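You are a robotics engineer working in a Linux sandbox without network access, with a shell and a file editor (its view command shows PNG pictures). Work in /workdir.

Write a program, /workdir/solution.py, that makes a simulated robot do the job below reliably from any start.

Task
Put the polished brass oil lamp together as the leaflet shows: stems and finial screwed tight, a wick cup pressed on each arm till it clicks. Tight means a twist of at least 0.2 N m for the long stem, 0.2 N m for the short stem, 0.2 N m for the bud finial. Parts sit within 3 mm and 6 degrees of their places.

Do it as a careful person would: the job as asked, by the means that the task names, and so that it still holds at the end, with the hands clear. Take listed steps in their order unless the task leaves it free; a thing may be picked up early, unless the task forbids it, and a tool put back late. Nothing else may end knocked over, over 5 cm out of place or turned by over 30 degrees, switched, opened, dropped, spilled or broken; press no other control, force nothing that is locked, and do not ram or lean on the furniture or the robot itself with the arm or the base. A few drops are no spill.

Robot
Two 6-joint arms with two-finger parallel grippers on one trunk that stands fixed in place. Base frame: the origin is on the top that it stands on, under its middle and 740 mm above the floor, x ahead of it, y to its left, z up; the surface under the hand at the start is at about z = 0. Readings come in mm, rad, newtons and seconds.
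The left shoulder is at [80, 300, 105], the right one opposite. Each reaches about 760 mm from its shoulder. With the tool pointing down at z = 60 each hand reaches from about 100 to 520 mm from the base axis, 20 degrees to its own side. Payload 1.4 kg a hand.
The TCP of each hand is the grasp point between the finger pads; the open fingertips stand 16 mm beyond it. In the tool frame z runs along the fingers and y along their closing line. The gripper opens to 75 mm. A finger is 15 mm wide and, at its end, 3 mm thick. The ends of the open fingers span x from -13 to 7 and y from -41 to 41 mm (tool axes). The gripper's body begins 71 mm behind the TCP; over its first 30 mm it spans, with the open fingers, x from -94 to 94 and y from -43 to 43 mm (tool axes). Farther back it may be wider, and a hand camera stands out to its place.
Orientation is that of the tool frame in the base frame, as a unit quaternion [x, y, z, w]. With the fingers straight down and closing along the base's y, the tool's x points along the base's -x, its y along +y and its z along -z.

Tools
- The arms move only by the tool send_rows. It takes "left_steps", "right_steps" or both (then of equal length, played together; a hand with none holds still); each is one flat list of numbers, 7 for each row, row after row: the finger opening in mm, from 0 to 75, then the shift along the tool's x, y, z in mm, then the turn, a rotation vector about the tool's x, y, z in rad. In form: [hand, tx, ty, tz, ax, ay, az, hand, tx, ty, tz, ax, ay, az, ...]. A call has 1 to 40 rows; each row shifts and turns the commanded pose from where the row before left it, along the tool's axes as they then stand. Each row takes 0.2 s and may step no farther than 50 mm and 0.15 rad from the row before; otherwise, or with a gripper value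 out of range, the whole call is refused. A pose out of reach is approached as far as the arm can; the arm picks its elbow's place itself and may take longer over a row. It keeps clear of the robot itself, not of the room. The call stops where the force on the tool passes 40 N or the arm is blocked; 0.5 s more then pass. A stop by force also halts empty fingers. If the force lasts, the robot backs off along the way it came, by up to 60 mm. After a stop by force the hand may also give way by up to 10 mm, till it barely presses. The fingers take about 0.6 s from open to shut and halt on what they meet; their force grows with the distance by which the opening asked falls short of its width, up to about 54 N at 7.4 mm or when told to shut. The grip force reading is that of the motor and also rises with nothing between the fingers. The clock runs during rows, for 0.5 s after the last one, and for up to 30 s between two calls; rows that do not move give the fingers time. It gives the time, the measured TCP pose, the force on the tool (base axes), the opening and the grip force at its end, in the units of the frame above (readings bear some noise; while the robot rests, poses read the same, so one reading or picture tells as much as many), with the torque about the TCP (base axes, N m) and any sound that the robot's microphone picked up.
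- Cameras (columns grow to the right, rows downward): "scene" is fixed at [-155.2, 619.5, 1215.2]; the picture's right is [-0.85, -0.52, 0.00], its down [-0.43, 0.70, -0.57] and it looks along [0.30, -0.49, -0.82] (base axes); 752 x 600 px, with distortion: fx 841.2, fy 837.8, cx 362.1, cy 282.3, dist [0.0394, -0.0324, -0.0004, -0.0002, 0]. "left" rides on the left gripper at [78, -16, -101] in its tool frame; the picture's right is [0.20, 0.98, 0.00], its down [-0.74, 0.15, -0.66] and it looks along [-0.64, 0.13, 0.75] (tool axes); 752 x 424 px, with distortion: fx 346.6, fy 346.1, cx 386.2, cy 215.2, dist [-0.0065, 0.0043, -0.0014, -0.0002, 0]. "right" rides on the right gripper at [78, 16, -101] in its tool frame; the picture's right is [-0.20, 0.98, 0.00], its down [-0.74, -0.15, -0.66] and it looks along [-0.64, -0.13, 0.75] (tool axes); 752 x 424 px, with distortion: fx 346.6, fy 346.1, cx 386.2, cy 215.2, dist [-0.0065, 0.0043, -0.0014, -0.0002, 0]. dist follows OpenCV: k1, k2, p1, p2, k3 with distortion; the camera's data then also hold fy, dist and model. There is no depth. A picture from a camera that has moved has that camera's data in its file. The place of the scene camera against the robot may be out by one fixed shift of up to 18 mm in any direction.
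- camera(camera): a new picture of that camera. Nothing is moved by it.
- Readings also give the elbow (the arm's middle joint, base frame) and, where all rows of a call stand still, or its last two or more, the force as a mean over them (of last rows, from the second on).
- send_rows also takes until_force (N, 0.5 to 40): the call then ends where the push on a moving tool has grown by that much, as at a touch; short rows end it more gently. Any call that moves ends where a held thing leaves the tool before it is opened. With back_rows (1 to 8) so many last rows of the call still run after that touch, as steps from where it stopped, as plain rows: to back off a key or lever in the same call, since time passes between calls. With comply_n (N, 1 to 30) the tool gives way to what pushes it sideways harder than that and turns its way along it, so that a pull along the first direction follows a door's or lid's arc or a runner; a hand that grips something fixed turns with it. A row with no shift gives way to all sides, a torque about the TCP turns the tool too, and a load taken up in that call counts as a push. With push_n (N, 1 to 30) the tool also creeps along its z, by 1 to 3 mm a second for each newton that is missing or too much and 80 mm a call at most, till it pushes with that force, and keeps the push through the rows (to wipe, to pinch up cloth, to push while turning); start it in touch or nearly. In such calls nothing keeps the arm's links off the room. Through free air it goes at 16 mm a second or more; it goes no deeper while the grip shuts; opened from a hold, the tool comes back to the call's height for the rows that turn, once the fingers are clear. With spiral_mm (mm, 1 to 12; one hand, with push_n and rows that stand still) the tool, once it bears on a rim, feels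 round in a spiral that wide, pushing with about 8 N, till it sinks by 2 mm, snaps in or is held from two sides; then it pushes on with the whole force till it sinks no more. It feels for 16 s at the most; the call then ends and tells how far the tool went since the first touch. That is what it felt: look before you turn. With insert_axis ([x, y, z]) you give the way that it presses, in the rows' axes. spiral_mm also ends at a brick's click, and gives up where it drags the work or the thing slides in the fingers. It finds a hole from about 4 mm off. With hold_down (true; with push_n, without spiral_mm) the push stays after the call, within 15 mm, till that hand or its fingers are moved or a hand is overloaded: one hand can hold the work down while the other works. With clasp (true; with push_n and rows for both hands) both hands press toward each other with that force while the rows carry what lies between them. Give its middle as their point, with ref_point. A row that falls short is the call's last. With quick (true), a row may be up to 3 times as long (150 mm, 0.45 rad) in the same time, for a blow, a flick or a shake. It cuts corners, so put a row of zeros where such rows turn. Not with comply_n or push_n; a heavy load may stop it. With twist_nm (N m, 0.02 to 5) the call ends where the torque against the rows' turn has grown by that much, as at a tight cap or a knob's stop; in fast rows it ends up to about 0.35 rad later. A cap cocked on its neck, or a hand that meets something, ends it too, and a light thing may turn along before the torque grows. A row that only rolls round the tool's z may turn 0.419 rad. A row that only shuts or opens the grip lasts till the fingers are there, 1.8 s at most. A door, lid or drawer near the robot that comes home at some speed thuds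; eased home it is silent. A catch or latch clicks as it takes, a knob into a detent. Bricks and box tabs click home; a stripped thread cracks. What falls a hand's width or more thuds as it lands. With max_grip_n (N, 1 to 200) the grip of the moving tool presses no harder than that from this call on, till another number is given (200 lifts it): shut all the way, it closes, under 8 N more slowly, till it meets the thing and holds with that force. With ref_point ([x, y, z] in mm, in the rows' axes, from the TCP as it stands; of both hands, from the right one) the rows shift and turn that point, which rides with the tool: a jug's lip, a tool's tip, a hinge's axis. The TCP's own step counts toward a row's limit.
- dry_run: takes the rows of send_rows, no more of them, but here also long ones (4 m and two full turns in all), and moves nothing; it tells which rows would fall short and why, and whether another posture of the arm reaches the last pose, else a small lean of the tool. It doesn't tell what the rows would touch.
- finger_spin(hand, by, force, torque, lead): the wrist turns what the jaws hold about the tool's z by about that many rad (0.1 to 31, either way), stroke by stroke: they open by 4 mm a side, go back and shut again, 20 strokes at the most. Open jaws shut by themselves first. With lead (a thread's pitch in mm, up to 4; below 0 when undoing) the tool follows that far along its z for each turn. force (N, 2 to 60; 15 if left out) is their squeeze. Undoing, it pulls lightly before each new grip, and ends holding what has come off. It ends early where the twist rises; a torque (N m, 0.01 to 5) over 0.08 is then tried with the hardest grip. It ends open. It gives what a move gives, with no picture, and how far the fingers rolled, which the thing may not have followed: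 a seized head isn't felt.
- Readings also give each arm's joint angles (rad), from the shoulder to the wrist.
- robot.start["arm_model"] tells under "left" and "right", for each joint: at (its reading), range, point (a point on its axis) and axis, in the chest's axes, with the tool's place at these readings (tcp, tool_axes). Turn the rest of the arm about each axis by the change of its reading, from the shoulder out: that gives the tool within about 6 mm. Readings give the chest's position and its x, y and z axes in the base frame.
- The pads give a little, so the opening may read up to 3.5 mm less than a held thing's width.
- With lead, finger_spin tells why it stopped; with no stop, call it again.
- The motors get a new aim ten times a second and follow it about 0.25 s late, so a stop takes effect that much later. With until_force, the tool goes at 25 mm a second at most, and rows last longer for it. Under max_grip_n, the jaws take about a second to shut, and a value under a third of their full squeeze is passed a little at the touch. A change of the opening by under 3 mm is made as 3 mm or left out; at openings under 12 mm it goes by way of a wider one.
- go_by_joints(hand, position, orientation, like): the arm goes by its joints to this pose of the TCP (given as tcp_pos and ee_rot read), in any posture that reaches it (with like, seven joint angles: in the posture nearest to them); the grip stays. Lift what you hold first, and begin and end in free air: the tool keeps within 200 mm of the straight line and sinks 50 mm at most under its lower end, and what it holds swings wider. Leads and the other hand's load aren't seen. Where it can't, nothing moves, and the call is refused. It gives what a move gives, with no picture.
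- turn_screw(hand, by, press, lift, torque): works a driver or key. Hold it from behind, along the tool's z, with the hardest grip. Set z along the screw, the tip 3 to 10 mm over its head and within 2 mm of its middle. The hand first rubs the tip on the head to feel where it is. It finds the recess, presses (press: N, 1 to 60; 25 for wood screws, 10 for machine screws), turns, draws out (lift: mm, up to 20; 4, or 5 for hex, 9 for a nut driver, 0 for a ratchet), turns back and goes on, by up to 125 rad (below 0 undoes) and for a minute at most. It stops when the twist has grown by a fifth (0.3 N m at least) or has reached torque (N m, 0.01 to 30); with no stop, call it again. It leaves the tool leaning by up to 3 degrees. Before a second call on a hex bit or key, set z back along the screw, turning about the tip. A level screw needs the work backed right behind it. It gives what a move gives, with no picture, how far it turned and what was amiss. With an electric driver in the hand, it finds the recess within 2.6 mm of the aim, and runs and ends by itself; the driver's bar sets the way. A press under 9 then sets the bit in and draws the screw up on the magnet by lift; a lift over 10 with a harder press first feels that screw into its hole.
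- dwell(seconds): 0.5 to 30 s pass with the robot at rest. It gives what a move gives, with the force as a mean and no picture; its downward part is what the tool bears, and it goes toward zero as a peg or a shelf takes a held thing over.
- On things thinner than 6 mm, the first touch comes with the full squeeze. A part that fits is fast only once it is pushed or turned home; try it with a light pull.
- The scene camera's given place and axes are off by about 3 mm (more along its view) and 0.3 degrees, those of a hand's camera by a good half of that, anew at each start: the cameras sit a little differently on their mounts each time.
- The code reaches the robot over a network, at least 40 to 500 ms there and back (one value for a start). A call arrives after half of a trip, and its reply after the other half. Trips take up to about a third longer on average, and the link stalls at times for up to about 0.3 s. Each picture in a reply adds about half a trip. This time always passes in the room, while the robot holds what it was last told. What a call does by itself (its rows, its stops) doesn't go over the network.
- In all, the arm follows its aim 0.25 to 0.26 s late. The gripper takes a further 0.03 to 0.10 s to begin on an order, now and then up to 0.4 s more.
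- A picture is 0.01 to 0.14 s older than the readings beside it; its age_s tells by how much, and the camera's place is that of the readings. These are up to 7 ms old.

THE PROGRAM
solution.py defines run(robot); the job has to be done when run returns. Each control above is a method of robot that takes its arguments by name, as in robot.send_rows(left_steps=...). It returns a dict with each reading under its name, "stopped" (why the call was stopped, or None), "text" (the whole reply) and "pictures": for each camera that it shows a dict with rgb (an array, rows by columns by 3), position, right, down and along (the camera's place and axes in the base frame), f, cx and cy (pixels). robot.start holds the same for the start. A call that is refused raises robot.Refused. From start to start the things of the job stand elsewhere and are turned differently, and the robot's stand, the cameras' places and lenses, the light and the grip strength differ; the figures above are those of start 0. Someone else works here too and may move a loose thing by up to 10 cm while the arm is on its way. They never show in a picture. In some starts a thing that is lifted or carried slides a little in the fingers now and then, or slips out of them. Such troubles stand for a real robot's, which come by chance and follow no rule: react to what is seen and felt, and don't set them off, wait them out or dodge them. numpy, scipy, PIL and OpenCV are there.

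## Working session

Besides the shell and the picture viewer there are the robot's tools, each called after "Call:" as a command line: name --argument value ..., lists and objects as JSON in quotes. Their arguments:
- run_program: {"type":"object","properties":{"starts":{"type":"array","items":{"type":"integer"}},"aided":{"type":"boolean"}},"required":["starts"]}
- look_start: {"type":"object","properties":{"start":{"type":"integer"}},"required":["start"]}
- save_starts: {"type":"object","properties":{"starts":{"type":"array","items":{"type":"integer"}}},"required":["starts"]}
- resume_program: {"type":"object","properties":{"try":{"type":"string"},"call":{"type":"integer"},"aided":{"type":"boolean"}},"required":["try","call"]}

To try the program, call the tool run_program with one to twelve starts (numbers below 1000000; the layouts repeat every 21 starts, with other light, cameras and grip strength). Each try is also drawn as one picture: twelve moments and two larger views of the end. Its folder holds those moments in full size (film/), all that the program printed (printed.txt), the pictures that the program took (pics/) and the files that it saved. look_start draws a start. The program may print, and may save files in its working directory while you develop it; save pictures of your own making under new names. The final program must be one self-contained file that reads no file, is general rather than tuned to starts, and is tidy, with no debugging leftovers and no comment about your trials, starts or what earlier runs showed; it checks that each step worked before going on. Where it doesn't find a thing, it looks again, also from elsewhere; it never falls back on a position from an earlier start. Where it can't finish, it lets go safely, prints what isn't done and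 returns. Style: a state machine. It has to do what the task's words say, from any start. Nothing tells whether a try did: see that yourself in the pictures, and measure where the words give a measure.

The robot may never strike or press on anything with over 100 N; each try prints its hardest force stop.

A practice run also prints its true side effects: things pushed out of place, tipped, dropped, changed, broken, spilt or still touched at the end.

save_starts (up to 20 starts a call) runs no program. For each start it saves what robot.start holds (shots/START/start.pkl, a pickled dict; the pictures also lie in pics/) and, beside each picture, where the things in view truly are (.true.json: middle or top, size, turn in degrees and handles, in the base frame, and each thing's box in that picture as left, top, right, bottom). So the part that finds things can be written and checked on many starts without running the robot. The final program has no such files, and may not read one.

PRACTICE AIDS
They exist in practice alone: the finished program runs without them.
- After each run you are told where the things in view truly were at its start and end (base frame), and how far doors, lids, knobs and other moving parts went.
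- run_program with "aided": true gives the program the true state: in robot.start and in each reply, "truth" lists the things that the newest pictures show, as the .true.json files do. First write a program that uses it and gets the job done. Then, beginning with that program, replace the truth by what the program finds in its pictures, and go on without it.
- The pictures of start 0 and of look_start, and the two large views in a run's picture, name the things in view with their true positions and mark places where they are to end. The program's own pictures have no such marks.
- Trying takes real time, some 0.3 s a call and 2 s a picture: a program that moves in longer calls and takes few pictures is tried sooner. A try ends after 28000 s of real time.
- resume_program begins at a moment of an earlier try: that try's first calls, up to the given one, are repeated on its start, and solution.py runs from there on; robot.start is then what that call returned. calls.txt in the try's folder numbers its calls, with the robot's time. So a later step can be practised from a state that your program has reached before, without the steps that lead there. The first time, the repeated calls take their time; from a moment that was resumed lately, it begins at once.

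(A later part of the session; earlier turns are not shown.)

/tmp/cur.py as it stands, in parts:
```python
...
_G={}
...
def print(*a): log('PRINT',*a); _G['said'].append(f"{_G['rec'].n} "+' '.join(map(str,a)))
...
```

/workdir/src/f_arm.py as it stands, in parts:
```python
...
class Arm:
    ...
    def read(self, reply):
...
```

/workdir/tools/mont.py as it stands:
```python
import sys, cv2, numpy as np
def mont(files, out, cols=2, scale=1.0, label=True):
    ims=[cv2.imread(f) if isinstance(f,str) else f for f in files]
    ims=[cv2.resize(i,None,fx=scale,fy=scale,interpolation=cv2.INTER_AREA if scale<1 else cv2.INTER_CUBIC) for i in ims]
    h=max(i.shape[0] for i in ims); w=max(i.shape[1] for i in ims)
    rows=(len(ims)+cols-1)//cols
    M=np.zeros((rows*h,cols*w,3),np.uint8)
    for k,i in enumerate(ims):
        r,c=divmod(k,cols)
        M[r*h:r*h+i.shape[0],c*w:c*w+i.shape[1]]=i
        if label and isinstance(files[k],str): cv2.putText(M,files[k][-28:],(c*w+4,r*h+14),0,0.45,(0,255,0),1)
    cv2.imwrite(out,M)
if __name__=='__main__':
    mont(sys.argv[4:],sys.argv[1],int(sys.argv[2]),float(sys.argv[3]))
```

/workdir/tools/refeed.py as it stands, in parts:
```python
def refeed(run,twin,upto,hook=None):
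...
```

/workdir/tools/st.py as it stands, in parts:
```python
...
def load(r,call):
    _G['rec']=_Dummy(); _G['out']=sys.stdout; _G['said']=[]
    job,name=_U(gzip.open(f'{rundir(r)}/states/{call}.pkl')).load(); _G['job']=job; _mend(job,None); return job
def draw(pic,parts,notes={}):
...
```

```bash
cd /workdir && cat tools/kmock.py && cat tools/build.py && cat tools/wrap.py
```

```text
"kinematic mock of the whole job with perfect sight: python tools/kmock.py FROM TO [moves] [drops] [v]"
exec(open('/workdir/tools/st.py').read().split('if __name__')[0])
exec(open('/workdir/tools/fake.py').read()); exec(open('/workdir/tools/why.py').read())
_real=World.look
def msend(self,path,**o):
    job=_G['job']; _G['rec'].n+=1; _G['rows']+=len(path); q=np.clip(path[-1],JOINT_MIN+.01,JOINT_MAX-.01)
    self.goal=self.sent=path[-1]; self.width=self.opening if self.opening>5 else GRIPS[(job.part or job.world.foot).kind.name].width
    self.hand.follow(q,round(self.width))
    if norm(self.push)>15: self.heard+='snap'
    if self.load and self.load in _G['drop'] and self.load.centre[2]>_G['drop'][self.load]:
        p=self.load; del _G['drop'][p]; self.width=0; _G['fallen'].append((p.kind,p.centre)); raise Slipped('mock slip '+p.kind.name)
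    return 'twist_nm' in o
def place(W,p,c,lo,hi,rest,rng,margin):
    for k in range(300):
        P=spin('z',rng.uniform(0,7))@spin('y',rest.tilt); P=shift((c+towards(rng.uniform(0,7))*rng.uniform(lo,hi+k/3)-P[:3,2]*p.kind.height/2)*(1,1,0)+rest.height*Z)@P
        cy=np.array(part_cylinders(p.kind,P)); ob=np.vstack([STAND]+[x for o in W.parts if o is not p and not o.parent for x in part_cylinders(o.kind,o.pose)])
        L=apply(inverse(W.leaflet_pose()),np.c_[cy[:,:2],0*cy[:,0]]); m=apply(P,p.kind.height/2*Z)
        reach=distances(m[None,:2],STAND[3:,:2]).min()
        if (distances(cy[:,:2],ob[:,:2])-cy[:,2:3]-ob[:,2]).min()>margin and (np.maximum(-L[:,0],np.abs(L[:,1])-210)-cy[:,2]).min()>margin and (W.from_edge(cy)-cy[:,2]).min()>20 and 130<reach<max(620,distances(c[None,:2],STAND[3:,:2]).min()):
            p.put(None,P,[1]*6); log('MOCK',p.kind.name,c,'->',p.centre,round(rest.tilt/DEG)); return
def mlook(W,name):
    job=_G['job']; _G['rec'].n+=1; rng=_G['rng']
    if job.part in _G['move'] and not job.part.parent and norm(origin(job.arm.hand.pose)-job.part.centre)<120:
        _G['move'].remove(job.part); place(W,job.part,job.part.centre,50,100,rest_of(job.part.kind,job.part.pose),rng,10)
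    while _G['fallen']:
        k,c=_G['fallen'].pop(); p=Part(W.belief,k,np.eye(4),[1]*6); p.sure=True; W.parts.append(p)
        place(W,p,c,0,45,k.rests[rng.integers(len(k.rests))] if k.name in('cup','large','small') else k.usual_rest,rng,1)
    for p in W.parts: p.sure=True
    W.unseen=W.unseen[:0]; W.leads=[]
    return list(W.parts)
def trial(n,moves,drops,verbose=False):
    World.look=_real; job=fake(n%21); W=job.world; rng=np.random.default_rng(n); World.look=mlook; Arm.send=msend
    for k in set(ORDER):
        while len(W.loose(KINDS[k]))<ORDER.count(k):
            p=Part(W.belief,KINDS[k],np.eye(4),[1]*6); p.sure=True; W.parts.append(p); place(W,p,np.array([170,150.,0]),0,60,p.kind.usual_rest,rng,25)
    L=W.loose(); _G.update(rng=rng,rows=0,fallen=[],move=[L[i] for i in rng.permutation(13)[:moves]],drop={L[i]:rng.uniform(35,80) for i in rng.permutation(13)[:drops]},replay=1,cpu=time.process_time(),f0=0)
    if verbose: _G['out']=sys.stdout
    for a in job.arms: a.send([a.resting()])
    state=job.take_stock; OPTS.update(fails=moves+drops+4)
    try:
        while state: state=job.step(state)
    except _Stop: pass
    return job
if __name__=='__main__':
    _print=print
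    def print(*a): log('PRINT',*a); _G['said'].append(' '.join(map(str,a)))
    A=[int(a) for a in sys.argv[1:] if a.isdigit()]+[0,0]
    for n in range(A[0],A[1]):
        job=trial(n,A[2],A[3],'v' in sys.argv); said=Counter(s for s in _G['said'] if 'not where' not in s and 'mock' not in s)
        txt='' if 'v' in sys.argv else _G['out'].getvalue()
        _print(n,'OK' if not job.todo else f'FAIL {len(job.todo)} {job.part and (job.part.kind.name,job.part.centre.round(),round(tilt_of(job.part.pose)/DEG))}','puts',txt.count('STATE put_down'),'cpu',round(time.process_time()-_G['cpu']),dict(said) or '',flush=True)
"build.py [dev [RUNDIR CALL] [stop=N]|final]: concatenates src/*.py -> lamp.py (+ solution.py)"
import glob,sys,re
code=''.join(open(f).read().rstrip()+'\n\n\n' for f in sorted(glob.glob('/workdir/src/*.py'))).rstrip()+'\n'
open('/workdir/lamp.py','w').write(code+'\ndef log(*a): pass\n')
if 'final' in sys.argv: open('/workdir/solution.py','w').write(''.join(l for l in code.splitlines(True) if not l.rstrip().endswith('# DEV')))
if 'dev' in sys.argv:
    opts=dict(a.split('=',1) for a in sys.argv[2:])
    open('/workdir/solution.py','w').write(code+f'\n\nOPTS={opts!r}\n'+open('/workdir/tools/wrap.py').read())
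# ---- dev wrapper: OPTS resume=RUN:CALL (state pickle), stop=N (stop when len(todo)<=N), fails=N, calls=N
import pickle as _pk, time as _tm, gzip as _gz, io as _io, os as _os, traceback as _tb, builtins as _bi
cv2.setNumThreads(1)
np.set_printoptions(precision=1,suppress=True,linewidth=200)
_NAME={'lamp foot':'foot','wide drip dish':'dish','large bead':'large','small bead':'small','five-armed ring':'ring','small star dish':'star','long stem':'long','short stem':'short','bud finial':'finial','wick cup':'cup'}
_G={}
def _fmt(a): return f'{a:.2f}' if isinstance(a,(float,np.floating)) else str(a)
def log(*a):
    _G['out'].write(f"{_G['rec'].n:4d} "+' '.join(map(_fmt,a))+'\n'); _G['out'].flush()
def print(*a): log('PRINT',*a); _G['said'].append(f"{_G['rec'].n} "+' '.join(map(str,a)))
class _Stop(BaseException): pass
class _Rec:
    def __init__(s,robot,n=0): s.r=robot; s.n=n; s.start=s.last=robot.start; s.Refused=robot.Refused; s.log=[('start',{},s.strip(robot.start))]
    def strip(s,d):
        d=dict(d); d['pictures']={c:{k:v for k,v in p.items() if k!='rgb'} for c,p in (d.get('pictures') or {}).items()}; d['n']=s.n; return d
    def __getattr__(s,n):
        f=getattr(s.r,n)
        def g(**kw):
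            if len(s.log)>int(OPTS.get('calls',4000)): raise _Stop
            t=_tm.time()
            try: d=f(**kw)
            except s.Refused as e:
                s.log.append(('refused',kw,{'text':str(e),'n':s.n})); raise
            s.n+=1; e=s.strip(d); e['wall']=_tm.time()-t; s.log.append((n,kw,e)); s.last=d
            if d.get('stopped') or d.get('heard'): log('   REPLY',d.get('stopped'),d.get('heard'))
            return d
        return g
class _P(_pk.Pickler):
    def persistent_id(s,o):
        if isinstance(o,type) and globals().get(o.__name__) is o and o.__module__==Job.__module__: return ('c',o.__name__)
        if isinstance(o,Kind): return ('k',o.name)
        if isinstance(o,_Rec): return ('r',)
        if isinstance(o,np.ndarray) and o.size>200000 and o.dtype!=bool: return ('n',)
class _U(_pk.Unpickler):
    def persistent_load(s,p): return globals()[p[1]] if p[0]=='c' else KINDS[p[1]] if p[0]=='k' else _G['rec'] if p[0]=='r' else None
def _truth(part,T):
    c=[t for t in T or [] if _NAME.get(t['name'])==part.kind.name]
    return min(c,key=lambda t:norm(part.centre-t['centre'])) if c else None
def _yaws(): return ' '.join(f"{_NAME[t['name']]}:{t['yaw']:.0f}" for t in _G['rec'].last.get('truth') or [] if t['name']!='leaflet' and t['centre'][2]>40 and _NAME[t['name']] not in('dish','large','small','cup'))
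_look,_step,_meas=World.look,Job.step,World._measure
def _meas2(self,picture,part,**k):
    f=_meas(self,picture,part,**k); _G['fits'][part]=f; _G['pic']=picture; return f
def _look2(self,name):
    _G['fits']={}; before=list(self.parts); t=_tm.process_time(); seen=_look(self,name); job=_G['job']; T=_G['rec'].last.get('truth'); s=''
    for p in (job.part,self.foot):
        if p in self.parts:
            f=_G['fits'].get(p); u=_truth(p,T)
            s+=f' | {p.kind.name} '+(f'{f.score:.2f}/{f.shown:.1f}' if f else '-')+(f" err {p.centre-u['centre']} tilt {tilt_of(p.pose)/DEG:.0f}/{u['tilt']}" if u else '')
    new=[f"{p.kind.name}{'' if p.sure else '?'}" for p in self.parts if p not in before]; old=[f"{p.kind.name}{'' if p.sure else '?'}" for p in before if p not in self.parts]
    log(f'   look {name[0]} n={len(seen)}'+(f" +{','.join(new)}" if new else '')+(f" -{','.join(old)}" if old else '')+(f' leads={len(self.leads)}' if self.leads else '')+s)
    if 'onlook' in _G: _G['onlook'](self,name)
    return seen
def _step2(self,state):
    if 'replay' not in _G:
        with _gz.open(f"states/{_G['rec'].n}.pkl",'wb',1) as f: _P(f).dump((self,state.__name__))
    log('STATE',state.__name__,self.part.kind.name if self.part else '',f"t={_G['rec'].last.get('t','')} cpu={_tm.process_time()-_G['cpu']:.0f}")
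    if len(self.todo)<=int(OPTS.get('stop',-1)) or sum(self.failures.values())-_G['f0']>int(OPTS.get('fails',99)) or self.steps[self.stage]>int(OPTS.get('steps',45)): raise _Stop
    return _step(self,state)
World.look,Job.step,World._measure=_look2,_step2,_meas2
def _mend(job,rec):
    class R: start=job.arm.reply
    new=Job(R); old=not hasattr(job.world,'table_corners')
    for a,b in [(job,new),(job.world,new.world),*zip(job.arms,new.arms)]+[(p,Part(new.world.belief,p.kind,p.local,[1]*6)) for p in job.world.parts]:
        for k,v in vars(b).items(): vars(a).setdefault(k,v)
    if old: job.world.scene_table=False; job.world.table_corners=np.array([(-80,-450),(-80,450),(800,450),(800,-450.)])
def run(robot):
    res=OPTS.get('resume'); _os.makedirs('states',exist_ok=True)
    rec=_G['rec']=_Rec(robot,int(res.split(':')[1]) if res else 0); _G.setdefault('out',open('trace.txt','w')); _G['said']=[]; _G['cpu']=_tm.process_time(); w=_tm.time(); job=None
    try:
        if res: job,name=_U(_gz.open('/workdir/runs/%s/states/%s.pkl'%tuple(res.split(':')))).load()
        else: job,name=Job(rec),'survey'
        if res: _mend(job,rec)
        _G['job']=job; _G['f0']=sum(job.failures.values()); state=getattr(job,name)
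        if 'exp' in OPTS: exec(open(f"/workdir/exp/{OPTS['exp']}.py").read(),globals()); state=experiment(job,rec)
        while state: state=job.step(state)
    except _Stop: log('STOPPED')
    except Exception: print(_tb.format_exc()[-900:])
    finally:
        if 'replay' not in _G: _pk.dump(rec.log,open('log.pkl','wb'))
    log('END',[(t['name'],t['centre'],t['yaw'],t['tilt']) for t in rec.last.get('truth') or []])
    _bi.print('\n'.join(_G['said'])[-1200:]); _bi.print(f"left {len(job.todo)} calls {rec.n} cpu {_tm.process_time()-_G['cpu']:.0f} wall {_tm.time()-w:.0f}")
```

```bash
cd /workdir && cat src/f_arm.py
```

```text
# ------------------------------------------------------------------------------------------------------ motion

OVERHANG = 140.0                        # farther beyond the table's edge there may be a wall
MOST_BIAS = 15.0                        # how far the command may lead the hand to make up for friction and sag


class Trouble(Exception):
    """A step did not go as planned."""


class NoWay(Trouble):
    """A motion was not begun because it cannot be carried out."""


class Blocked(Trouble):
    """A motion was cut short."""


class Slipped(Trouble):
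    """The held part has left the fingers."""


def part_balls(kind):
    """Balls (x, y, z, radius) that fill a part."""
    balls = []
    for radius, bottom, top in kind.cylinders:
        if radius > 25:
            size = min((top - bottom) / 2 + 3, 11)
            balls += [(*p, size) for p in circle(radius - size + 2, (bottom + top) / 2, 18)]
            balls += [(*p, size) for p in circle(radius / 2, (bottom + top) / 2, 8)]
        else:
            count = int((top - bottom) / 18) + 1
            balls += [(0, 0, bottom + (top - bottom) * (i + 0.5) / count, radius) for i in range(count)]
    return np.array(balls)


def part_cylinders(kind, pose):
    """Upright cylinders (x, y, radius, bottom, top) round a part."""
    if tilt_of(pose) < 0.2:
        return [(*origin(pose)[:2], r, pose[2, 3] + bottom, pose[2, 3] + top) for r, bottom, top in kind.cylinders]
    balls = part_balls(kind)
    return [(x, y, r, z - r, z + r) for (x, y, z), r in zip(apply(pose, balls[:, :3]), balls[:, 3] + 1)]


def distances(points, others):
    return np.sqrt(np.abs((points ** 2).sum(-1)[..., None] - 2 * points @ others.T + (others ** 2).sum(-1)))


class Room:
    """The obstacles that one arm has to keep clear of, as they stand now."""

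    def __init__(self, arm, without=(), alone=False, extra=()):
        world, self.arm = arm.world, arm
        self.things = np.array([*extra] + [c for part in world.parts if part not in without and part is not arm.load
                                for c in part_cylinders(part.kind, part.pose)]
                               + [(x, y, 30, 0, 30 if world.foot else 95) for x, y, _ in world.leads]).reshape(-1, 5)
        self.to_leaflet = inverse(world.leaflet_pose())
        self.other = None if alone else arm.other.balls(arm.other.hand.read, arm.other.opening, arm.other.load)

    def clearance(self, q, opening, load=None, low=False):
        """Least distance to any obstacle for each set of joint angles. With low, fingertips may touch the table."""
        if len(q) > 200:
            return np.concatenate([self.clearance(q[i:i + 200], opening, load, low) for i in range(0, len(q), 200)])
        centres, radii = self.arm.balls(q, opening, load)

        def from_cylinders(cylinders):
            across = distances(centres[..., :2], cylinders[:, :2]) - cylinders[:, 2]
            up = np.maximum(cylinders[:, 3] - centres[..., 2:], centres[..., 2:] - cylinders[:, 4])
            return np.where((across > 0) & (up > 0), np.hypot(across, up), np.maximum(across, up)).min(-1, initial=500)

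        table, stand = centres[..., 2].copy(), (from_cylinders(np.vstack([STAND, BASE_PLATES])) - 8 + radii) / 2
        table[:, LINK_BALLS:LINK_BALLS + FINGERTIP_BALLS] += 40 * low
        stand[:, :UPPER_ARM_BALLS] = 500
        own = norm(centres[:, LINK_BALLS:, None] - centres[:, None, :UPPER_ARM_BALLS]) - radii[:UPPER_ARM_BALLS]
        stand[:, LINK_BALLS:] = np.minimum(stand[:, LINK_BALLS:], own.min(-1))
        x, y, z = np.moveaxis(apply(self.to_leaflet, centres), -1, 0)
        leaflet = np.max([(LEAFLET_LEAN * z - x - 8) / np.hypot(1, LEAFLET_LEAN), np.abs(y) - LEAFLET_WIDTH / 2 - 15,
                          z - LEAFLET_HEIGHT - 10, x - LEAFLET_DEPTH], 0)
        walls = self.arm.world.from_edge(centres) + OVERHANG
        gaps = np.min([from_cylinders(self.things), table, stand, leaflet, walls], 0)
        if self.other:
            gaps = np.minimum(gaps, (distances(centres, self.other[0]) - self.other[1]).min(-1) - 30)
        return (gaps - radii).min(-1)

    def route(self, start, goal, rng):
        """Joint angles of the corners of a free path, with as wide a berth as can be had."""
        for berth, tries in ((25, 120), (12, 300), (7, 700)):
            path = Router(self, np.array([start, goal]), berth, rng).search(tries)
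            if path:
                return path[1:]
        raise NoWay("there is no free path")


class Router:
    """Grows a tree of free postures from each end of a way until the two meet."""

    def __init__(self, room, ends, berth, rng):
        self.room, self.arm, self.ends, self.berth, self.rng = room, room.arm, ends, berth, rng
        self.at_ends = room.clearance(ends, self.arm.opening, self.arm.load)

    def free_line(self, a, b):
        """The postures from a toward b as far as they are free, and whether that is all the way."""
        line = np.linspace(a, b, 2 + int(norm((b - a) * JOINT_REACH) / 11))
        for first in range(1, len(line), 16):
            q = line[first:first + 16]
            needed = (self.at_ends - 1.5 + 1.4 * self.berth * distances(q, self.ends)).min(1, initial=self.berth)
            free = self.room.clearance(q, self.arm.opening, self.arm.load) > needed
            if not free.all():
                return line[:first + free.argmin()], False
        return line, True

    def random_posture(self, near):
        arm, rng = self.arm, self.rng
        between = self.ends[0] + rng.uniform(-0.1, 1.1) * (self.ends[1] - self.ends[0])
        swing = between[0] + rng.normal(0, 0.3)
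        place = towards(swing) * rng.uniform(200, 450) + rng.uniform(150, 400) * Z
        high = shift(place) @ attitude(swing, rng.uniform(0.4, 1.3))
        choices = [backward(high), between + rng.normal(0, 0.25, 6), near + rng.normal(0, 50, 6) / JOINT_REACH,
                   arm.solve(shift(rng.normal(0, 45, 3) + 50 * Z) @ arm.pose_at(near))]
        return np.clip(choices[rng.integers(4)], JOINT_MIN + 0.03, JOINT_MAX - 0.03)

    def search(self, tries):
        if self.free_line(*self.ends)[1]:
            return list(self.ends)
        trees = [[[end]] for end in self.ends]          # for each posture of a tree, the path to it

        def extend(tree, target):
            path = tree[norm((np.array([path[-1] for path in tree]) - target) * JOINT_REACH).argmin()]
            line, reached = self.free_line(path[-1], target)
            if len(line) > 1:
                tree.append(path + [line[-1 if reached else (len(line) * 3) // 4]])
            return len(line) > 1, reached

        for attempt in range(tries):
            tree, other = trees[attempt % 2], trees[1 - attempt % 2]
            target = self.random_posture(tree[self.rng.integers(len(tree))][-1])
            if extend(tree, target)[0] and extend(other, tree[-1][-1])[1]:
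                return self.shortened(trees[0][-1] + trees[1][-1][-2::-1])
        return None

    def shortened(self, path):
        for _ in range(3):
            for i in range(len(path) - 2, 0, -1):
                before, here, after = path[i - 1:i + 2]
                nearer = (before + 3 * here + after) / 5
                if self.free_line(before, after)[1]:
                    del path[i]
                elif self.free_line(nearer, before)[1] and self.free_line(nearer, after)[1]:
                    path[i] = nearer
        return path


def slack(q):
    """How far joint angles are from their nearest limit."""
    return (np.minimum(q - JOINT_MIN, JOINT_MAX - q)).min(-1)


class Arm:
    """Moves one arm. Joint angles are those of the readings, poses are true ones as far as they are known."""

    def __init__(self, robot, world, side):
        self.robot, self.world, self.side, self.hand = robot, world, side, world.hands[side]
        self.rng = np.random.default_rng(0)
        self.other = self.load = None
        self.push = np.zeros(3)         # force that the hand is to put on what it touches
        self.heard = ""
        self.in_step = True             # whether the commanded pose is known exactly
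        self.read(robot.start)
        self.opening = min(self.width, 75)
        self._restart()

    def read(self, reply):
        self.reply = reply
        q = np.array(reply[self.side + "_joint angles"])[[0, 1, 3, 4, 5, 6]] - (0, 0, 0, 0, np.pi / 2, 0)
        q[[0, 4, 5]] *= -SIDES[self.side]
        self.width = reply[self.side + "_gripper_width"]
        self.force = np.array(reply[self.side + "_contact_force"])
        self.torque = np.array(reply[self.side + "_wrist_torque"])
        self.hand.follow(q, round(self.width))

    def _restart(self):
        """Goes on from a command that equals the readings."""
        self.goal = self.sent = self.hand.read
        self.bias = np.zeros(6)

    def solve(self, pose):
        return backward(inverse(self.hand.parent.pose) @ pose) - self.hand.joints + self.hand.read

    def pose_at(self, q):
        return self.hand.parent.pose @ forward(q + self.hand.joints - self.hand.read)[0]

    @property
    def aim(self):
        return self.pose_at(self.goal)

    def balls(self, q, opening, load):
        """Centres and radii of balls that fill the links, the hand and its load."""
        base = self.hand.parent.pose
        tool, joints = forward(q + self.hand.joints - self.hand.read)
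        links, link_radii = link_balls(joints)
        balls = hand_balls(self.side, round(self.width if load else opening))
        if load:
            carried = part_balls(load.kind)
            balls = np.vstack([balls, np.c_[apply(load.local, carried[:, :3]), carried[:, 3]]])
        return apply(base, np.concatenate([links, apply(tool, balls[:, :3])], -2)), np.r_[link_radii, balls[:, 3]]

    def give(self, q, force):
        """How far the soft joints have to be commanded beyond q for the hand to exert a force."""
        return joint_torques(q, origin(forward(q)[0]), force) / STIFFNESS

    def carry(self, part):
        self.load, self.hand.mass = part, part.kind.mass if part else 0.0

    def send(self, path, **options):
        """Runs through joint angles, one row for each. Returns whether a stop asked for in options came."""
        force = self.push + 9.81 * self.hand.mass * Z
        commands = [self.sent]
        for q in [self.sent] * int(slack(self.sent) < 0.005) + [q + self.bias + self.give(q, force) for q in path]:
            q = np.clip(q, JOINT_MIN + 0.01, JOINT_MAX - 0.01)
            step = inverse(forward(commands[-1])[0]) @ forward(q)[0]
            count = 1 + int(max(norm(origin(step)) / 42, norm(turn_vector(step)) / 0.13))
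            commands += list(np.linspace(commands[-1], q, count + 1)[1:])
        poses = forward(np.array(commands))[0]
        steps = inverse(poses[:-1]) @ poses[1:]
        rows = np.c_[np.full(len(steps), self.opening), origin(steps), turn_vector(steps)]
        self.goal, self.sent = path[-1], commands[-1]
        for first in range(0, len(rows), 40):
            reply = self.robot.send_rows(**{self.side + "_steps": rows[first:first + 40].ravel().tolist()}, **options)
            self.read(reply)
            self.other.read(reply)
            self.heard += str(reply.get("heard", ""))
            short = [key for key in reply if "out of reach" in key]
            if reply["stopped"] or short:
                return self._stopped(reply["stopped"] or str(reply[short[0]]), "torque grew" in str(reply["stopped"]))
        if self.load and self.width < 6:
            raise Slipped(f"the {self.load.kind.title} slipped out of the fingers")
        return False

    def _stopped(self, reason, expected):
        aim = self.aim
        self._restart()
        self.in_step = "now the measured" in reason
        if "left the tool" in reason:
            raise Slipped(f"the {self.load.kind.title if self.load else 'part'} slipped out of the fingers")
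        if not expected:
            self.world.bad_poses.append(aim)
            raise Blocked(reason)
        return True

    def line(self, pose, step=12.0, swing=0.08, **options):
        """Goes straight to a pose."""
        start = self.aim
        move, twist = origin(pose) - origin(start), turn_vector(pose @ inverse(start))
        count = 1 + int(max(norm(move) / step, norm(twist) / swing))
        return self.through([shift(move * s) @ about(origin(start), turn(twist * s)) @ start
                             for s in np.arange(1, count + 1) / count], **options)

    def through(self, poses, **options):
        path = self.solve(np.array(poses))
        if slack(path).min() < -0.01:
            raise NoWay("a pose is out of reach")
        return self.send(path, **options)

    def settle(self, tolerance=1.0, tries=6, point=(0, 0, 0)):
        """Makes up for friction and sag until a point of the hand is where it is meant to be.
        Returns whether the hand is free to go there."""
        before = np.inf
        for attempt in range(tries):
            error = norm((apply(self.aim, point) - apply(self.hand.pose, point)) * (1, 1, 0.6))
            if error < tolerance:
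                break
            if error > max(5, 0.75 * before):
                return False
            before = error
            bias = np.clip(self.bias + (0.9 if attempt == 0 else 0.7) * (self.goal - self.hand.read), -0.1, 0.1)
            self.bias = bias / max(1, norm(origin(self.pose_at(self.goal + bias)) - origin(self.aim)) / MOST_BIAS)
            self.send([self.goal])
        return True

    def relax(self):
        """Takes the strain out of an arm that leans on something."""
        self.push, self.bias = np.zeros(3), np.zeros(6)
        self.send([self.hand.read])

    def grip(self, opening):
        if abs(opening - self.opening) > 2:
            self.opening = opening
            self.send([self.goal])

    def swing_to(self, q):
        """Goes straight to joint angles, starting and ending gently."""
        share = np.linspace(0, 1, 9)[:, None]
        poses = forward(self.goal + share * (q - self.goal))[0]
        steps = inverse(poses[:-1]) @ poses[1:]
        count = 2 + int(max(norm(origin(steps)).sum() / 28, norm(turn_vector(steps)).sum() / 0.085))
        share = np.cumsum(np.minimum(np.minimum(np.arange(count), np.arange(count)[::-1]) + 1, 3))
        self.send(self.goal + (share / share[-1])[:, None] * (q - self.goal))

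    def travel(self, pose):
        """Goes to a pose round all obstacles."""
        goal = self.solve(pose)
        if slack(goal) < -0.01:
            raise NoWay("a pose is out of reach")
        if norm(goal - self.goal) > 0.03:
            self.bias = self.bias * bool(self.load)
            for q in Room(self).route(self.goal, goal, self.rng):
                start = self.goal
                try:
                    self.swing_to(q)
                except Blocked:
                    back = start - self.goal
                    self.swing_to(self.goal + back * 40 / max(40, norm(back * JOINT_REACH)))
                    raise

    def lift(self, height):
        self.line(shift(height * Z) @ self.aim)

    def yields_to(self, pull):
        """Pulls lightly upward and tells whether the hand follows."""
        self.relax()
        before = self.hand.pose[2, 3]
        self.push = pull * Z
        self.send([self.goal] * 3)
        log("pull", self.hand.pose[2, 3] - before)  # DEV
        risen = self.hand.pose[2, 3] - before > 1.5 * pull
        self.relax()
        return risen

    def resting(self, outward=25 * DEG):
        swing = outward * SIDES[self.side]
        return backward(shift(210 * towards(swing) + 260 * Z) @ attitude(swing, 45 * DEG))

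    def park(self):
        self.travel(self.pose_at(self.resting()))
        if not self.load:
            self.grip(75)
        if not self.in_step:
            self.in_step = True
            self.read(self.robot.go_by_joints(hand=self.side, position=list(self.reply[self.side + "_tcp_pos"]),
                                              orientation=list(self.reply[self.side + "_ee_rot"]),
                                              like=list(self.reply[self.side + "_joint angles"])))
            self._restart()
```

```bash
cd /workdir && cat src/c_robot.py; cat tools/refeed.py; cat tools/py
```

```text
# ------------------------------------------------------------------------------------------- the robot's build

SIDES = {"left": 1, "right": -1}
SHOULDER = np.array([20.0, 105.0])                      # out from and up along the first joint's axis
UPPER_ARM, FOREARM, FOREARM_KINK, WRIST = 264.0, np.hypot(60, 245), np.arctan2(60, 245), 74.0
WRIST_TO_TCP = np.array([44.0, 0.0, 166.35])
JOINT_MIN = np.array([-2.0, -1.536, 0.45, -1.536, -1.45, -2.059])
JOINT_MAX = np.array([2.0, 2.059, 3.0, 1.536, 1.45, 2.059])
JOINT_REACH = np.array([420.0, 420, 320, 220, 170, 100])  # about how far the hand goes for a rad of each joint
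STIFFNESS = np.array([80.0, 80, 80, 9.5, 10, 10])       # N m per rad
CAMERA_MOUNTS = {"left": shift([77.8, -16.3, -99.8]) @ turn([-0.5996, -0.4879, 1.3038]),
                 "right": shift([77.35, 16.3, -101.3]) @ turn([-0.5149, -0.6324, 1.6899])}
# Upright cylinders (x, y, radius, bottom, top): the post in the middle and the two pedestals.
STAND = np.array([(0, 0, 50, 0, 50), (0, 0, 44, 50, 110), (0, 0, 28, 110, 1000),
                  (60, 300, 58, 0, 150), (60, -300, 58, 0, 150)], float)
BASE_PLATES = np.array([(60, y, 50, 0, 66) for y in (-368, -232, 232, 368)], float)
# Corners of a finger in the tool frame: x, z and the thickness there.
FINGER = np.array([(6, 16, 3), (-8, 16, 3), (7, -5, 11), (-20, -5, 8), (8, -47, 28), (-41, -35, 12),
                   (8, -71, 28), (-92, -71, 12)], float)


def forward(q):
    """Tool poses in the frame of the arm's base, and the places of shoulder, elbow, fourth joint and wrist."""
    q = np.asarray(q, float)
    slopes = np.cumsum(q[..., 1:4], -1) - (0, FOREARM_KINK, 0)
    links = np.stack([np.sin(slopes), np.cos(slopes)], -1) * np.array([UPPER_ARM, FOREARM, WRIST])[:, None]
    flat = SHOULDER + np.cumsum(np.concatenate([0 * links[..., :1, :], links], -2), -2)
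    joints = flat[..., :1] * towards(q[..., :1]) + flat[..., 1:] * Z
    T = spin("z", q[..., 0]) @ spin("y", slopes[..., 2]) @ spin("x", q[..., 4]) @ spin("z", q[..., 5])
    return shift(joints[..., 3, :]) @ T @ shift(WRIST_TO_TCP), joints


def backward(T):
    """Joint angles for tool poses in the frame of the arm's base; beyond its reach the elbow is stretched."""
    wrist = apply(T, -WRIST_TO_TCP)
    swing = heading(wrist)
    M = spin("z", -swing) @ T
    slope = np.arctan2(M[..., 0, 2], M[..., 2, 2]) % (2 * np.pi)
    out = norm(wrist[..., :2]) - SHOULDER[0] - WRIST * np.sin(slope)
    up = wrist[..., 2] - SHOULDER[1] - WRIST * np.cos(slope)
    bend = np.arccos(np.clip((out ** 2 + up ** 2 - UPPER_ARM ** 2 - FOREARM ** 2) / (2 * UPPER_ARM * FOREARM), -1, 1))
    shoulder = np.arctan2(out, up) - np.arctan2(FOREARM * np.sin(bend), UPPER_ARM + FOREARM * np.cos(bend))
    elbow = bend + FOREARM_KINK
    return np.stack([swing, shoulder, elbow, slope - shoulder - elbow, -np.arcsin(np.clip(M[..., 1, 2], -1, 1)),
                     np.arctan2(M[..., 1, 0], M[..., 1, 1])], -1)


def joint_axes(q):
    """A point on each joint's axis and its direction."""
    T, joints = forward(q)
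    across, fifth = towards(q[0] + np.pi / 2), (T @ spin("z", -q[5]))[:3, 0]
    return np.vstack([0 * Z, joints, joints[3]]), np.array([Z, across, across, across, fifth, T[:3, 2]])


def joint_torques(q, point, force):
    """Torques in N m that a force at a point of the hand puts on the joints."""
    pivots, axes = joint_axes(q)
    return np.cross(axes, point - pivots) @ force / 1000


def own_weight(q):
    """Rough torques of the arm's own weight."""
    T, joints = forward(q)
    masses = [(2, 1.2, joints[:2].mean(0)), (3, 1.0, joints[1:3].mean(0)), (4, 0.85, joints[2:].mean(0)),
              (6, 0.8, apply(T, [-35, 0, -95]))]
    return sum(joint_torques(q, point, -9.81 * mass * Z) * (np.arange(6) < count) for count, mass, point in masses)


@lru_cache(8)
def hand_solids(opening):
    """Fingers and palm as convex bodies, each given by its planes in the tool frame."""
    x, z, thick = FINGER.T
    finger = np.vstack([np.c_[x, 0 * x, z], np.c_[x, thick, z]]) + opening / 2 * Y
    palm = np.array(list(itertools.product((-94, 7), (-62, 62), (-160, -67))), float)
    return [ConvexHull(points).equations for points in (finger, finger * (1, -1, 1), palm)]


@lru_cache(16)
def hand_balls(side, opening):
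    """Balls (x, y, z, radius) that fill the hand, in the tool frame."""
    finger = np.array([(3, 2, 13, 3), (-5, 2, 13, 3), (2, 3.5, 4, 5), (-9, 3, 4, 5), (0, 6, -7, 7), (-18, 4, -8, 7),
                       (-2, 9, -21, 10), (-29, 5, -22, 9), (-5, 13, -38, 14), (-43, 7, -39, 11), (-6, 14, -58, 16),
                       (-32, 12, -58, 15), (-58, 8, -55, 11), (-82, 7, -66, 13)], float) + (0, opening / 2, 0, 0)
    palm = [(x, y, -86, 21) for x in (-6, -44, -80) for y in (-42, -14, 14, 42)]
    motors = [(-44, 0, z, 36) for z in (-110, -140, -170)]
    y = -16 * SIDES[side]
    camera = [(85, y, -110, 22), (55, 0.7 * y, -116, 13), (30, 0.5 * y, -116, 13), (5, 0.3 * y, -116, 14)]
    return np.vstack([np.c_[finger, finger * (1, -1, 1, 1)].reshape(-1, 4), palm, motors, camera])


LINK_BALLS, UPPER_ARM_BALLS, FINGERTIP_BALLS = 15, 5, 12


def link_balls(joints):
    """Centres and radii of balls along the upper arm, the forearm, the wrist and the motor that stands out from it."""
    at = np.r_[np.linspace(0.2, 2, LINK_BALLS - 3), 2.5, 2.7, 3]
    centres = np.maximum(0, 1 - np.abs(at[:, None] - np.arange(4))) @ joints
    outward = unit(np.cross(joints[..., 3:, :] - joints[..., 2:3, :], np.cross(Z, joints[..., :1, :])))
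    centres[..., -2:, :] += outward * [[30], [70]]
    return centres, np.interp(at, [0, 0.8, 1.2, 1.6, 2.5, 3], [42, 42, 58, 45, 40, 42])


# ------------------------------------------------------------------------------------------------------ filter

class Belief:
    """Kalman filter over the errors of a tree of frames."""

    def __init__(self):
        self.frames = []
        self.cov = np.zeros((0, 0))

    def add(self, frame, count):
        frame.index = len(self.cov) + np.arange(count)
        self.cov = np.pad(self.cov, (0, count))
        self.frames.append(frame)

    def remove(self, frame):
        self.cov = np.delete(np.delete(self.cov, frame.index, 0), frame.index, 1)
        self.frames.remove(frame)
        for other in self.frames:
            other.index = other.index - len(frame.index) * (other.index > frame.index[0])

    def blur(self, index, sigma, keep=1.0):
        """Scales some of the errors by keep and adds new, independent ones."""
        self.cov[index] *= np.reshape(keep, (-1, 1))
        self.cov[:, index] *= keep
        self.cov[index, index] += np.square(sigma)

    def update(self, jacobian, information, pull):
        """Takes in a measurement of jacobian @ errors, given in information form."""
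        cross = self.cov @ jacobian.T
        gain = cross @ np.linalg.inv(np.eye(len(pull)) + information @ jacobian @ cross)
        self.cov -= gain @ information @ cross.T
        self.cov = (self.cov + self.cov.T) / 2
        errors = gain @ pull
        for frame in self.frames:
            frame.correct(errors[frame.index])


class Frame:
    """A pose in a parent frame. Its errors are a shift and a turn along the parent's axes."""

    def __init__(self, belief, parent, local, sigma):
        self.belief, self.first_guess = belief, (parent, local, sigma)
        belief.add(self, len(sigma))
        self.reset()

    def reset(self):
        self.put(*self.first_guess)

    def put(self, parent, local, sigma):
        self.parent, self.local = parent, local
        self.belief.blur(self.index, sigma, 0.0)

    def loosen(self, sigma):
        self.belief.blur(self.index, sigma)

    def correct(self, error):
        self.local = shift(error[:3]) @ about(origin(self.local), turn(error[3:])) @ self.local

    @property
    def pose(self):
        return self.parent.pose @ self.local if self.parent else self.local

    def own_jacobian(self, point):
        jacobian = np.eye(6)
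        jacobian[:3, 3:] = np.cross(np.eye(3), point - origin(self.local)).T
        return jacobian

    def jacobian(self, point):
        """How all errors shift a point that rides on this frame and turn the frame, in world axes."""
        if self.parent:
            jacobian, above = self.parent.jacobian(point), self.parent.pose
        else:
            jacobian, above = np.zeros((6, len(self.belief.cov))), np.eye(4)
        jacobian[:, self.index] = np.kron(np.eye(2), above[:3, :3]) @ self.own_jacobian(apply(inverse(above), point))
        return jacobian


class Hand(Frame):
    """The true tool frame. Each joint is off its reading by an offset, a give under load, play, and a remainder
    that changes as the arm moves."""

    SIGMA = np.array([[12, 12, 12, 45, 45, 40],
                      [0, 1, 1, 2, 2, 2],
                      [0, 0, 0, 3, 3, 2],
                      [1.5, 1, 1, 2, 2, 2]]) / 1000

    def __init__(self, belief, side):
        self.side = side
        self.read, self.terms, self.opening, self.mass = np.zeros(6), np.ones((4, 6)), 75.0, 0.0
        base = Frame(belief, None, shift([60, 300 * SIDES[side], 0]), [10, 10, 6, 0.008, 0.02, 0.002])
        super().__init__(belief, base, np.eye(4), self.SIGMA.ravel())
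        self.camera = Frame(belief, self, CAMERA_MOUNTS[side], [1.5] * 3 + [0.005] * 3)

    def reset(self):
        super().reset()
        self.errors, self.local = np.zeros((4, 6)), forward(self.read)[0]

    def terms_at(self, q):
        torque = own_weight(q) + joint_torques(q, origin(forward(q)[0]), -9.81 * self.mass * Z)
        return np.array([np.ones(6), torque, np.tanh(torque / 0.05), np.ones(6)])

    def follow(self, read, opening):
        """Takes in new readings."""
        keep = np.exp(-norm(read - self.read) / 0.5)
        self.belief.blur(self.index[-6:], self.SIGMA[-1] * np.sqrt(1 - keep ** 2), keep)
        self.errors[-1] *= keep
        self.read, self.opening, self.terms = read, opening, self.terms_at(read)
        self.local = forward(self.joints)[0]

    @property
    def joints(self):
        return self.read + (self.errors * self.terms).sum(0)

    def correct(self, error):
        self.errors += error.reshape(-1, 6)
        self.local = forward(self.joints)[0]

    def own_jacobian(self, point):
        pivots, axes = joint_axes(self.joints)
        per_joint = np.c_[np.cross(axes, point - pivots), axes].T
        return np.hstack([per_joint * term for term in self.terms])


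class Part(Frame):
    """A brass part: on the table (no parent), in a hand or on the lamp. It is sure once it was seen from near."""

    def __init__(self, belief, kind, local, sigma):
        super().__init__(belief, None, local, sigma)
        self.kind, self.sure, self.detail = kind, False, 0.0
        self.fast = False               # screwed tight or clicked home

    @property
    def centre(self):
        return apply(self.pose, self.kind.height / 2 * Z)

    def loosen_turn(self, sigma):
        """Allows for a turn about its own axis, if that can be seen."""
        axis = self.local[:3, 2] * sigma * (not self.kind.round)
        self.belief.cov[np.ix_(self.index[3:], self.index[3:])] += np.outer(axis, axis)


def refeed(run,twin,upto,hook=None):
    "perception only, for a run of the final build; twin: a dev run on the same start"
    d=rundir(run); job=load(twin,0); W=job.world; import json
    def cam(f):
        j=json.load(open(f)); T=shift(j['position']); T[:3,:3]=Rotation.from_matrix(np.c_[j['right'],j['down'],j['along']]).as_matrix(); return j,T
    S=pickle.load(open(rundir(twin)+'/log.pkl','rb'))[0][2]; B={}; M={}
    for a in job.arms:
        T=shift(S[a.side+'_tcp_pos']); T[:3,:3]=Rotation.from_quat(S[a.side+'_ee_rot']).as_matrix()
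        B[a.side]=T@inverse(forward(a.hand.read)[0]); M[a.side]=inverse(T)@cam(f'{d}/pics/000_{a.side}.json')[1]
    ns=[int(l.split()[0]) for l in open(d+'/calls.txt') if 'camera' in l]
    fs=sorted((f for f in glob.glob(d+'/pics/*.png') if '/000_' not in f),key=lambda f:int(f.split('/')[-1].split('_')[0]))
    class R:
        def camera(s,camera): return {'pictures':{camera:dict(j,rgb=cv2.imread(f)[:,:,::-1].copy())}}
    W.robot=R()
    for n,f in zip(ns,fs):
        if n>upto: break
        _G['rec'].n=n; name=f[:-4].split('_')[-1]; j,T=cam(f[:-3]+'json')
        for a in job.arms:
            if a.side==name: a.hand.follow(backward(inverse(B[name])@T@inverse(M[name])),75 if n<45 else 50)
            elif n>5: a.hand.follow(a.resting((75 if n<10 else 25)*DEG),75)
        if n in(2,4): W.take_picture(name); continue
        W.look(name)
        if hook: hook(job,n,f)
    return job
#!/bin/bash
# runs stdin with everything of st.py in scope
(echo "exec(open('/workdir/tools/st.py').read().split('if __name__')[0])"; cat) > /tmp/snip_$$.py; python /tmp/snip_$$.py "$@"; rm /tmp/snip_$$.py
```

```bash
cd /workdir && python tools/build.py final && (timeout 540 python tools/kmock.py 0 6 > /tmp/k0.txt 2>&1 & timeout 540 python tools/kmock.py 6 12 > /tmp/k1.txt 2>&1; wait; cat /tmp/k0.txt /tmp/k1.txt)
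```

```text
0 OK puts 1 cpu 17 
1 OK puts 3 cpu 19 
2 OK puts 6 cpu 26 
3 OK puts 5 cpu 29 
4 OK puts 5 cpu 25 
5 OK puts 4 cpu 28 
6 OK puts 3 cpu 15 
7 OK puts 4 cpu 37 {'the wick cup cannot be gripped where it lies': 1}
8 OK puts 1 cpu 19 
9 OK puts 3 cpu 29 
10 OK puts 3 cpu 17 
11 OK puts 2 cpu 16 
```

```bash
cd /workdir && cat runs/035_start47/printed.txt | head -30; ls runs/035_start47/pics | wc -l; ls runs/035_start47/pics | grep png | sort -n | sed -n '150,260p' | tr '\n' ' '; grep -n camera runs/035_start47/calls.txt | sed -n '140,175p'; cat tools/st.py
```

```text
fit: the drip dish slipped out of the fingers
fit: the five-armed ring slipped out of the fingers
choose: a part is nowhere to be seen
Not done: five-armed ring, small bead, short stem, star dish, bud finial, wick cup, wick cup, wick cup, wick cup, wick cup
716
529_right.png 532_right.png 534_right.png 536_right.png 540_left.png 542_left.png 546_left.png 549_left.png 555_right.png 560_left.png 563_left.png 571_right.png 574_right.png 577_right.png 580_left.png 582_left.png 584_left.png 586_left.png 588_left.png 591_left.png 594_left.png 596_left.png 598_left.png 600_left.png 602_left.png 604_left.png 607_left.png 609_left.png 611_left.png 613_left.png 615_left.png 617_left.png 619_left.png 621_left.png 623_left.png 625_left.png 627_left.png 629_left.png 632_right.png 634_right.png 636_right.png 638_right.png 642_left.png 647_right.png 651_left.png 653_left.png 655_left.png 658_scene.png 662_left.png 667_right.png 671_left.png 677_right.png 680_left.png 683_right.png 686_right.png 689_left.png 691_left.png 693_left.png 695_left.png 698_left.png 700_left.png 704_left.png 706_left.png 709_left.png 713_right.png 716_left.png 718_left.png 720_left.png 724_right.png 730_left.png 732_left.png 735_right.png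 740_left.png 745_right.png 748_right.png 755_left.png 759_right.png 762_right.png 766_right.png 770_left.png 772_left.png 774_left.png 777_left.png 782_right.png 786_right.png 788_right.png 792_left.png 794_left.png 797_left.png 800_left.png 802_left.png 805_left.png 807_left.png 809_left.png 811_left.png 813_left.png 815_left.png 818_right.png 820_right.png 825_left.png 827_left.png 832_right.png 837_left.png 840_left.png 843_left.png 845_left.png 849_right.png 853_right.png 855_right.png 857_right.png 859_right.png 455:455 856.6 s camera
461:461 873.2 s camera
464:464 883.6 s camera
469:469 898.3 s camera
474:474 914.0 s camera
477:477 922.5 s camera
479:479 925.5 s camera
481:481 927.4 s camera
483:483 930.9 s camera
485:485 933.4 s camera
487:487 937.3 s camera
491:491 954.3 s camera
493:493 956.9 s camera
497:497 965.2 s camera
500:500 972.5 s camera
505:505 995.0 s camera
510:510 1015.5 s camera
513:513 1018.9 s camera
520:520 1041.7 s camera
523:523 1044.8 s camera
526:526 1048.9 s camera
529:529 1062.0 s camera
531:531 1064.1 s camera
533:533 1066.9 s camera
535:535 1069.7 s camera
537:537 1072.8 s camera
540:540 1076.6 s camera
543:543 1080.5 s camera
545:545 1082.3 s camera
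547:547 1084.5 s camera
549:549 1086.6 s camera
551:551 1088.4 s camera
553:553 1090.4 s camera
555:555 1092.7 s camera
557:557 1094.7 s camera
559:559 1096.3 s camera
"load(run,call) -> job from a state pickle, with the current src; replay(run,from,to,hook) with that run's own code"
import os; os.environ['OMP_NUM_THREADS']=os.environ['OPENBLAS_NUM_THREADS']='1'
import sys,glob,gzip,pickle,time,io; sys.path[:0]=['/workdir','/workdir/tools']
from mont import mont
_code=''.join(open(f).read().rstrip()+'\n\n\n' for f in sorted(glob.glob('/workdir/src/*.py')))+'OPTS={}\n'+open('/workdir/tools/wrap.py').read()
open('/tmp/cur.py','w').write(_code); exec(compile(_code,'/tmp/cur.py','exec'))
print=_bi.print
def rundir(r):
    r=str(r); return r if r.startswith('/') else '/workdir/runs/'+r if '_' in r else sorted(glob.glob('/workdir/runs/%03d_start%s'%(int(r.split('.')[0]),r.split('.')[1] if '.' in r else '*')))[0]
class _Dummy:
    n=0; last={}
    class Refused(Exception): pass
def states(r): return sorted(int(f.split('/')[-1][:-4]) for f in glob.glob(rundir(r)+'/states/*.pkl'))
def load(r,call):
    _G['rec']=_Dummy(); _G['out']=sys.stdout; _G['said']=[]
    job,name=_U(gzip.open(f'{rundir(r)}/states/{call}.pkl')).load(); _G['job']=job; _mend(job,None); return job
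def draw(pic,parts,notes={}):
    im=pic.rgb[:,:,::-1].astype(np.uint8).copy()
    for b in parts:
        P,n=pic.outline(b.kind,b.pose)
        if not len(P): continue
        h=pic.hidden(P); U=pic.pixels(P); ins=pic.inside(U,0)
        for u,hh in zip(U[ins],h[ins]): im[int(round(u[1])),int(round(u[0]))]=(255,0,0) if hh else (255,255,0)
        if b in notes and ins.any(): cv2.putText(im,notes[b],tuple(int(v) for v in U[ins].max(0)),0,.4,(0,255,0))
    return im
class Player:
    "answers with the logged replies"
    class Refused(Exception): pass
    def __init__(s,r,n,end):
        s.dir=rundir(r); L=pickle.load(open(s.dir+'/log.pkl','rb')); s.n=n; s.end=end; s.first=L[0][2]['n']; s.start=s.last=[e for e in L if e[2]['n']==n and e[0]!='refused'][0][2]
        s.L=[e for e in L[1:] if e[2]['n']>n or e[0]=='refused' and e[2]['n']>=n]
        fs=sorted((f for f in glob.glob(s.dir+'/pics/*.png') if '/000_' not in f),key=lambda f:int(f.split('/')[-1].split('_')[0])); ns=[e[2]['n'] for e in L if e[0]=='camera']
        s.files=dict(zip(ns,fs[len(fs)-len(ns):]))
    def __getattr__(s,name):
        def g(**kw):
            if not s.L or s.n>=s.end: raise _Stop
            n,k,d=s.L.pop(0)
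            if n=='refused': raise s.Refused(d['text'])
            while name=='camera' and n!='camera':
                if 'left_tcp_pos' in d:
                    for a in _G['job'].arms: a.read(d)
                n,k,d=s.L.pop(0)
            if n=='camera' and name!='camera': s.L.insert(0,(n,k,d)); return s.moved
            s.n=d['n']; s.last=d
            if n=='camera':
                c=k['camera']; assert c==kw['camera'],(s.n,c); d=dict(d,pictures={c:dict(d['pictures'][c],rgb=cv2.imread(s.files[s.n])[:,:,::-1].copy())})
            else: s.moved=d
            return d
        return g
def replay(r,calls,start=None,quiet=True,hook=None):
    start=max(n for n in states(r) if n<min(calls)) if start is None else start
    _G.update(rec=Player(r,start,max(calls)),out=io.StringIO() if quiet else sys.stdout,said=[],replay=1,cpu=0,f0=0); ims=[]
    def onlook(W,name):
        if _G['rec'].n in calls:
            ims.append(draw(_G['pic'],W.parts,{p:f'{f.score:.2f}/{f.shown:.1f}' for p,f in _G['fits'].items() if f.score})); cv2.putText(ims[-1],f"{_G['rec'].n} {name}",(5,15),0,.5,(255,255,255))
            if hook: hook(W,_G['pic'])
    _G['onlook']=onlook
    job,name=_U(gzip.open(f'{rundir(r)}/states/{start}.pkl')).load(); _G['job']=job; state=getattr(job,name); _G['rec'].moved=job.arm.reply
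    try:
        while state: state=job.step(state)
    except _Stop: pass
    return job,ims
def calls(r,a,b,*names):
    "raw readings and truth of a range of calls"
    for n,k,d in pickle.load(open(rundir(r)+'/log.pkl','rb')):
        if a<=d['n']<=b and n=='send_rows':
            s='left' if 'left_steps' in k else 'right'; q=np.array(d[s+'_joint angles'])[[0,1,3,4,5,6]]-(0,0,0,0,np.pi/2,0); q[[0,4,5]]*=-SIDES[s]
            T=[t for t in d.get('truth',[]) if _NAME.get(t['name']) in names and (t['name']!='wick cup' or norm(np.array(t['centre'])-d[s+'_tcp_pos'])<70)]
            print(d['n'],s[0],len(k[s+'_steps'])//7,' '.join(f'{v:.2f}' for v in q),'F',*[round(v) for v in d[s+'_contact_force']],'w',d[s+'_gripper_width'],*[f"{_NAME[t['name']]} {t['centre'][0]:.0f},{t['centre'][1]:.0f},{t['foot_top_z'][0]:.0f} y{t['yaw']:.0f} t{t['tilt']}" for t in T])
if __name__=='__main__':
    job,ims=replay(sys.argv[1],[int(a) for a in sys.argv[2:] if a.isdigit()],quiet='v' not in sys.argv); mont(ims,'/workdir/my/m1.png',min(2,len(ims)))
```

```bash
cd /workdir && tools/py <<'E' 2>&1 | tail -40
exec(open('tools/refeed.py').read())
ims=[]
import copy
def hook(job,n,f):
    W=job.world
    if n>=395 and n<=480:
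        pic=_G['pic']
        p=np.array([0,0,0.])
        im=draw(pic,W.parts); cv2.putText(im,f'{n} {f.split("/")[-1]}',(5,15),0,.5,(255,255,255)); ims.append((n,im))
_G['x']=1
import io,contextlib
buf=io.StringIO()
with contextlib.redirect_stdout(buf):
    job=refeed('35.47','36.47',480,hook)
print('\n'.join(buf.getvalue().splitlines()[-32:]))
pickle.dump(ims,open('/tmp/ims47.pkl','wb'))
E
```

```text
 379    look r n=1 leads=6 | foot 0.00/0.0
 384    look r n=0 -ring leads=7 | foot 0.00/0.0
 391    look s n=9 -finial leads=8 | foot 0.60/1.0
 393    look r n=2 leads=7 | foot 0.40/0.4
 395    look r n=2 leads=7 | foot 0.27/0.3
 397    look r n=2 +small? leads=7 | foot 0.58/0.4
 399    look r n=2 +finial? leads=7 | foot 0.50/0.3
 402    look l n=2 leads=8 | foot 0.49/0.3
 404    look l n=0 leads=8 | foot 0.42/0.6
 407    look r n=3 leads=8 | foot 0.23/0.5
 410    look l n=6 +small? -small? leads=7 | foot 0.00/0.1
 412    look l n=1 -finial? leads=8 | foot 0.19/0.5
 414    look l n=2 -small? leads=8 | foot 0.58/0.4
 416    look l n=0 leads=8 | foot 0.39/0.6
 419    look l n=2 leads=6 | foot 0.83/0.2
 423    look r n=2 leads=6 | foot 0.44/0.0
 427    look l n=4 leads=6 | foot 0.66/0.0
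 429    look l n=3 leads=6 | foot 0.78/0.0
 431    look l n=4 -finial? leads=7 | foot 0.82/0.0
 434    look r n=1 leads=6 | foot 0.30/0.0
 436    look r n=3 leads=6 | foot 0.41/0.5
 440    look l n=3 leads=5 | foot 0.49/0.2
 443    look l n=2 leads=6 | foot 0.50/0.1
 447    look r n=1 leads=5 | foot 0.51/0.3
 450    look r n=2 leads=7 | foot 0.32/0.6
 455    look l n=1 leads=7 | foot 0.00/0.0
 461    look r n=3 leads=6 | foot 0.56/0.2
 464    look r n=2 leads=6 | foot 0.00/0.0
 469    look l n=2 leads=7 | foot 0.00/0.0
 474    look r n=2 leads=7 | foot 0.41/0.1
 477    look r n=0 leads=7 | foot 0.00/0.0
 479    look r n=0 leads=7 | foot 0.00/0.0
```

```bash
cd /workdir && tools/py <<'E' 2>&1 | tail -40
ims=pickle.load(open('/tmp/ims47.pkl','rb'))
mont([im for n,im in ims if n in (397,404,414,436)],'my/m1.png',2)
E
```

```text
(no output)
```

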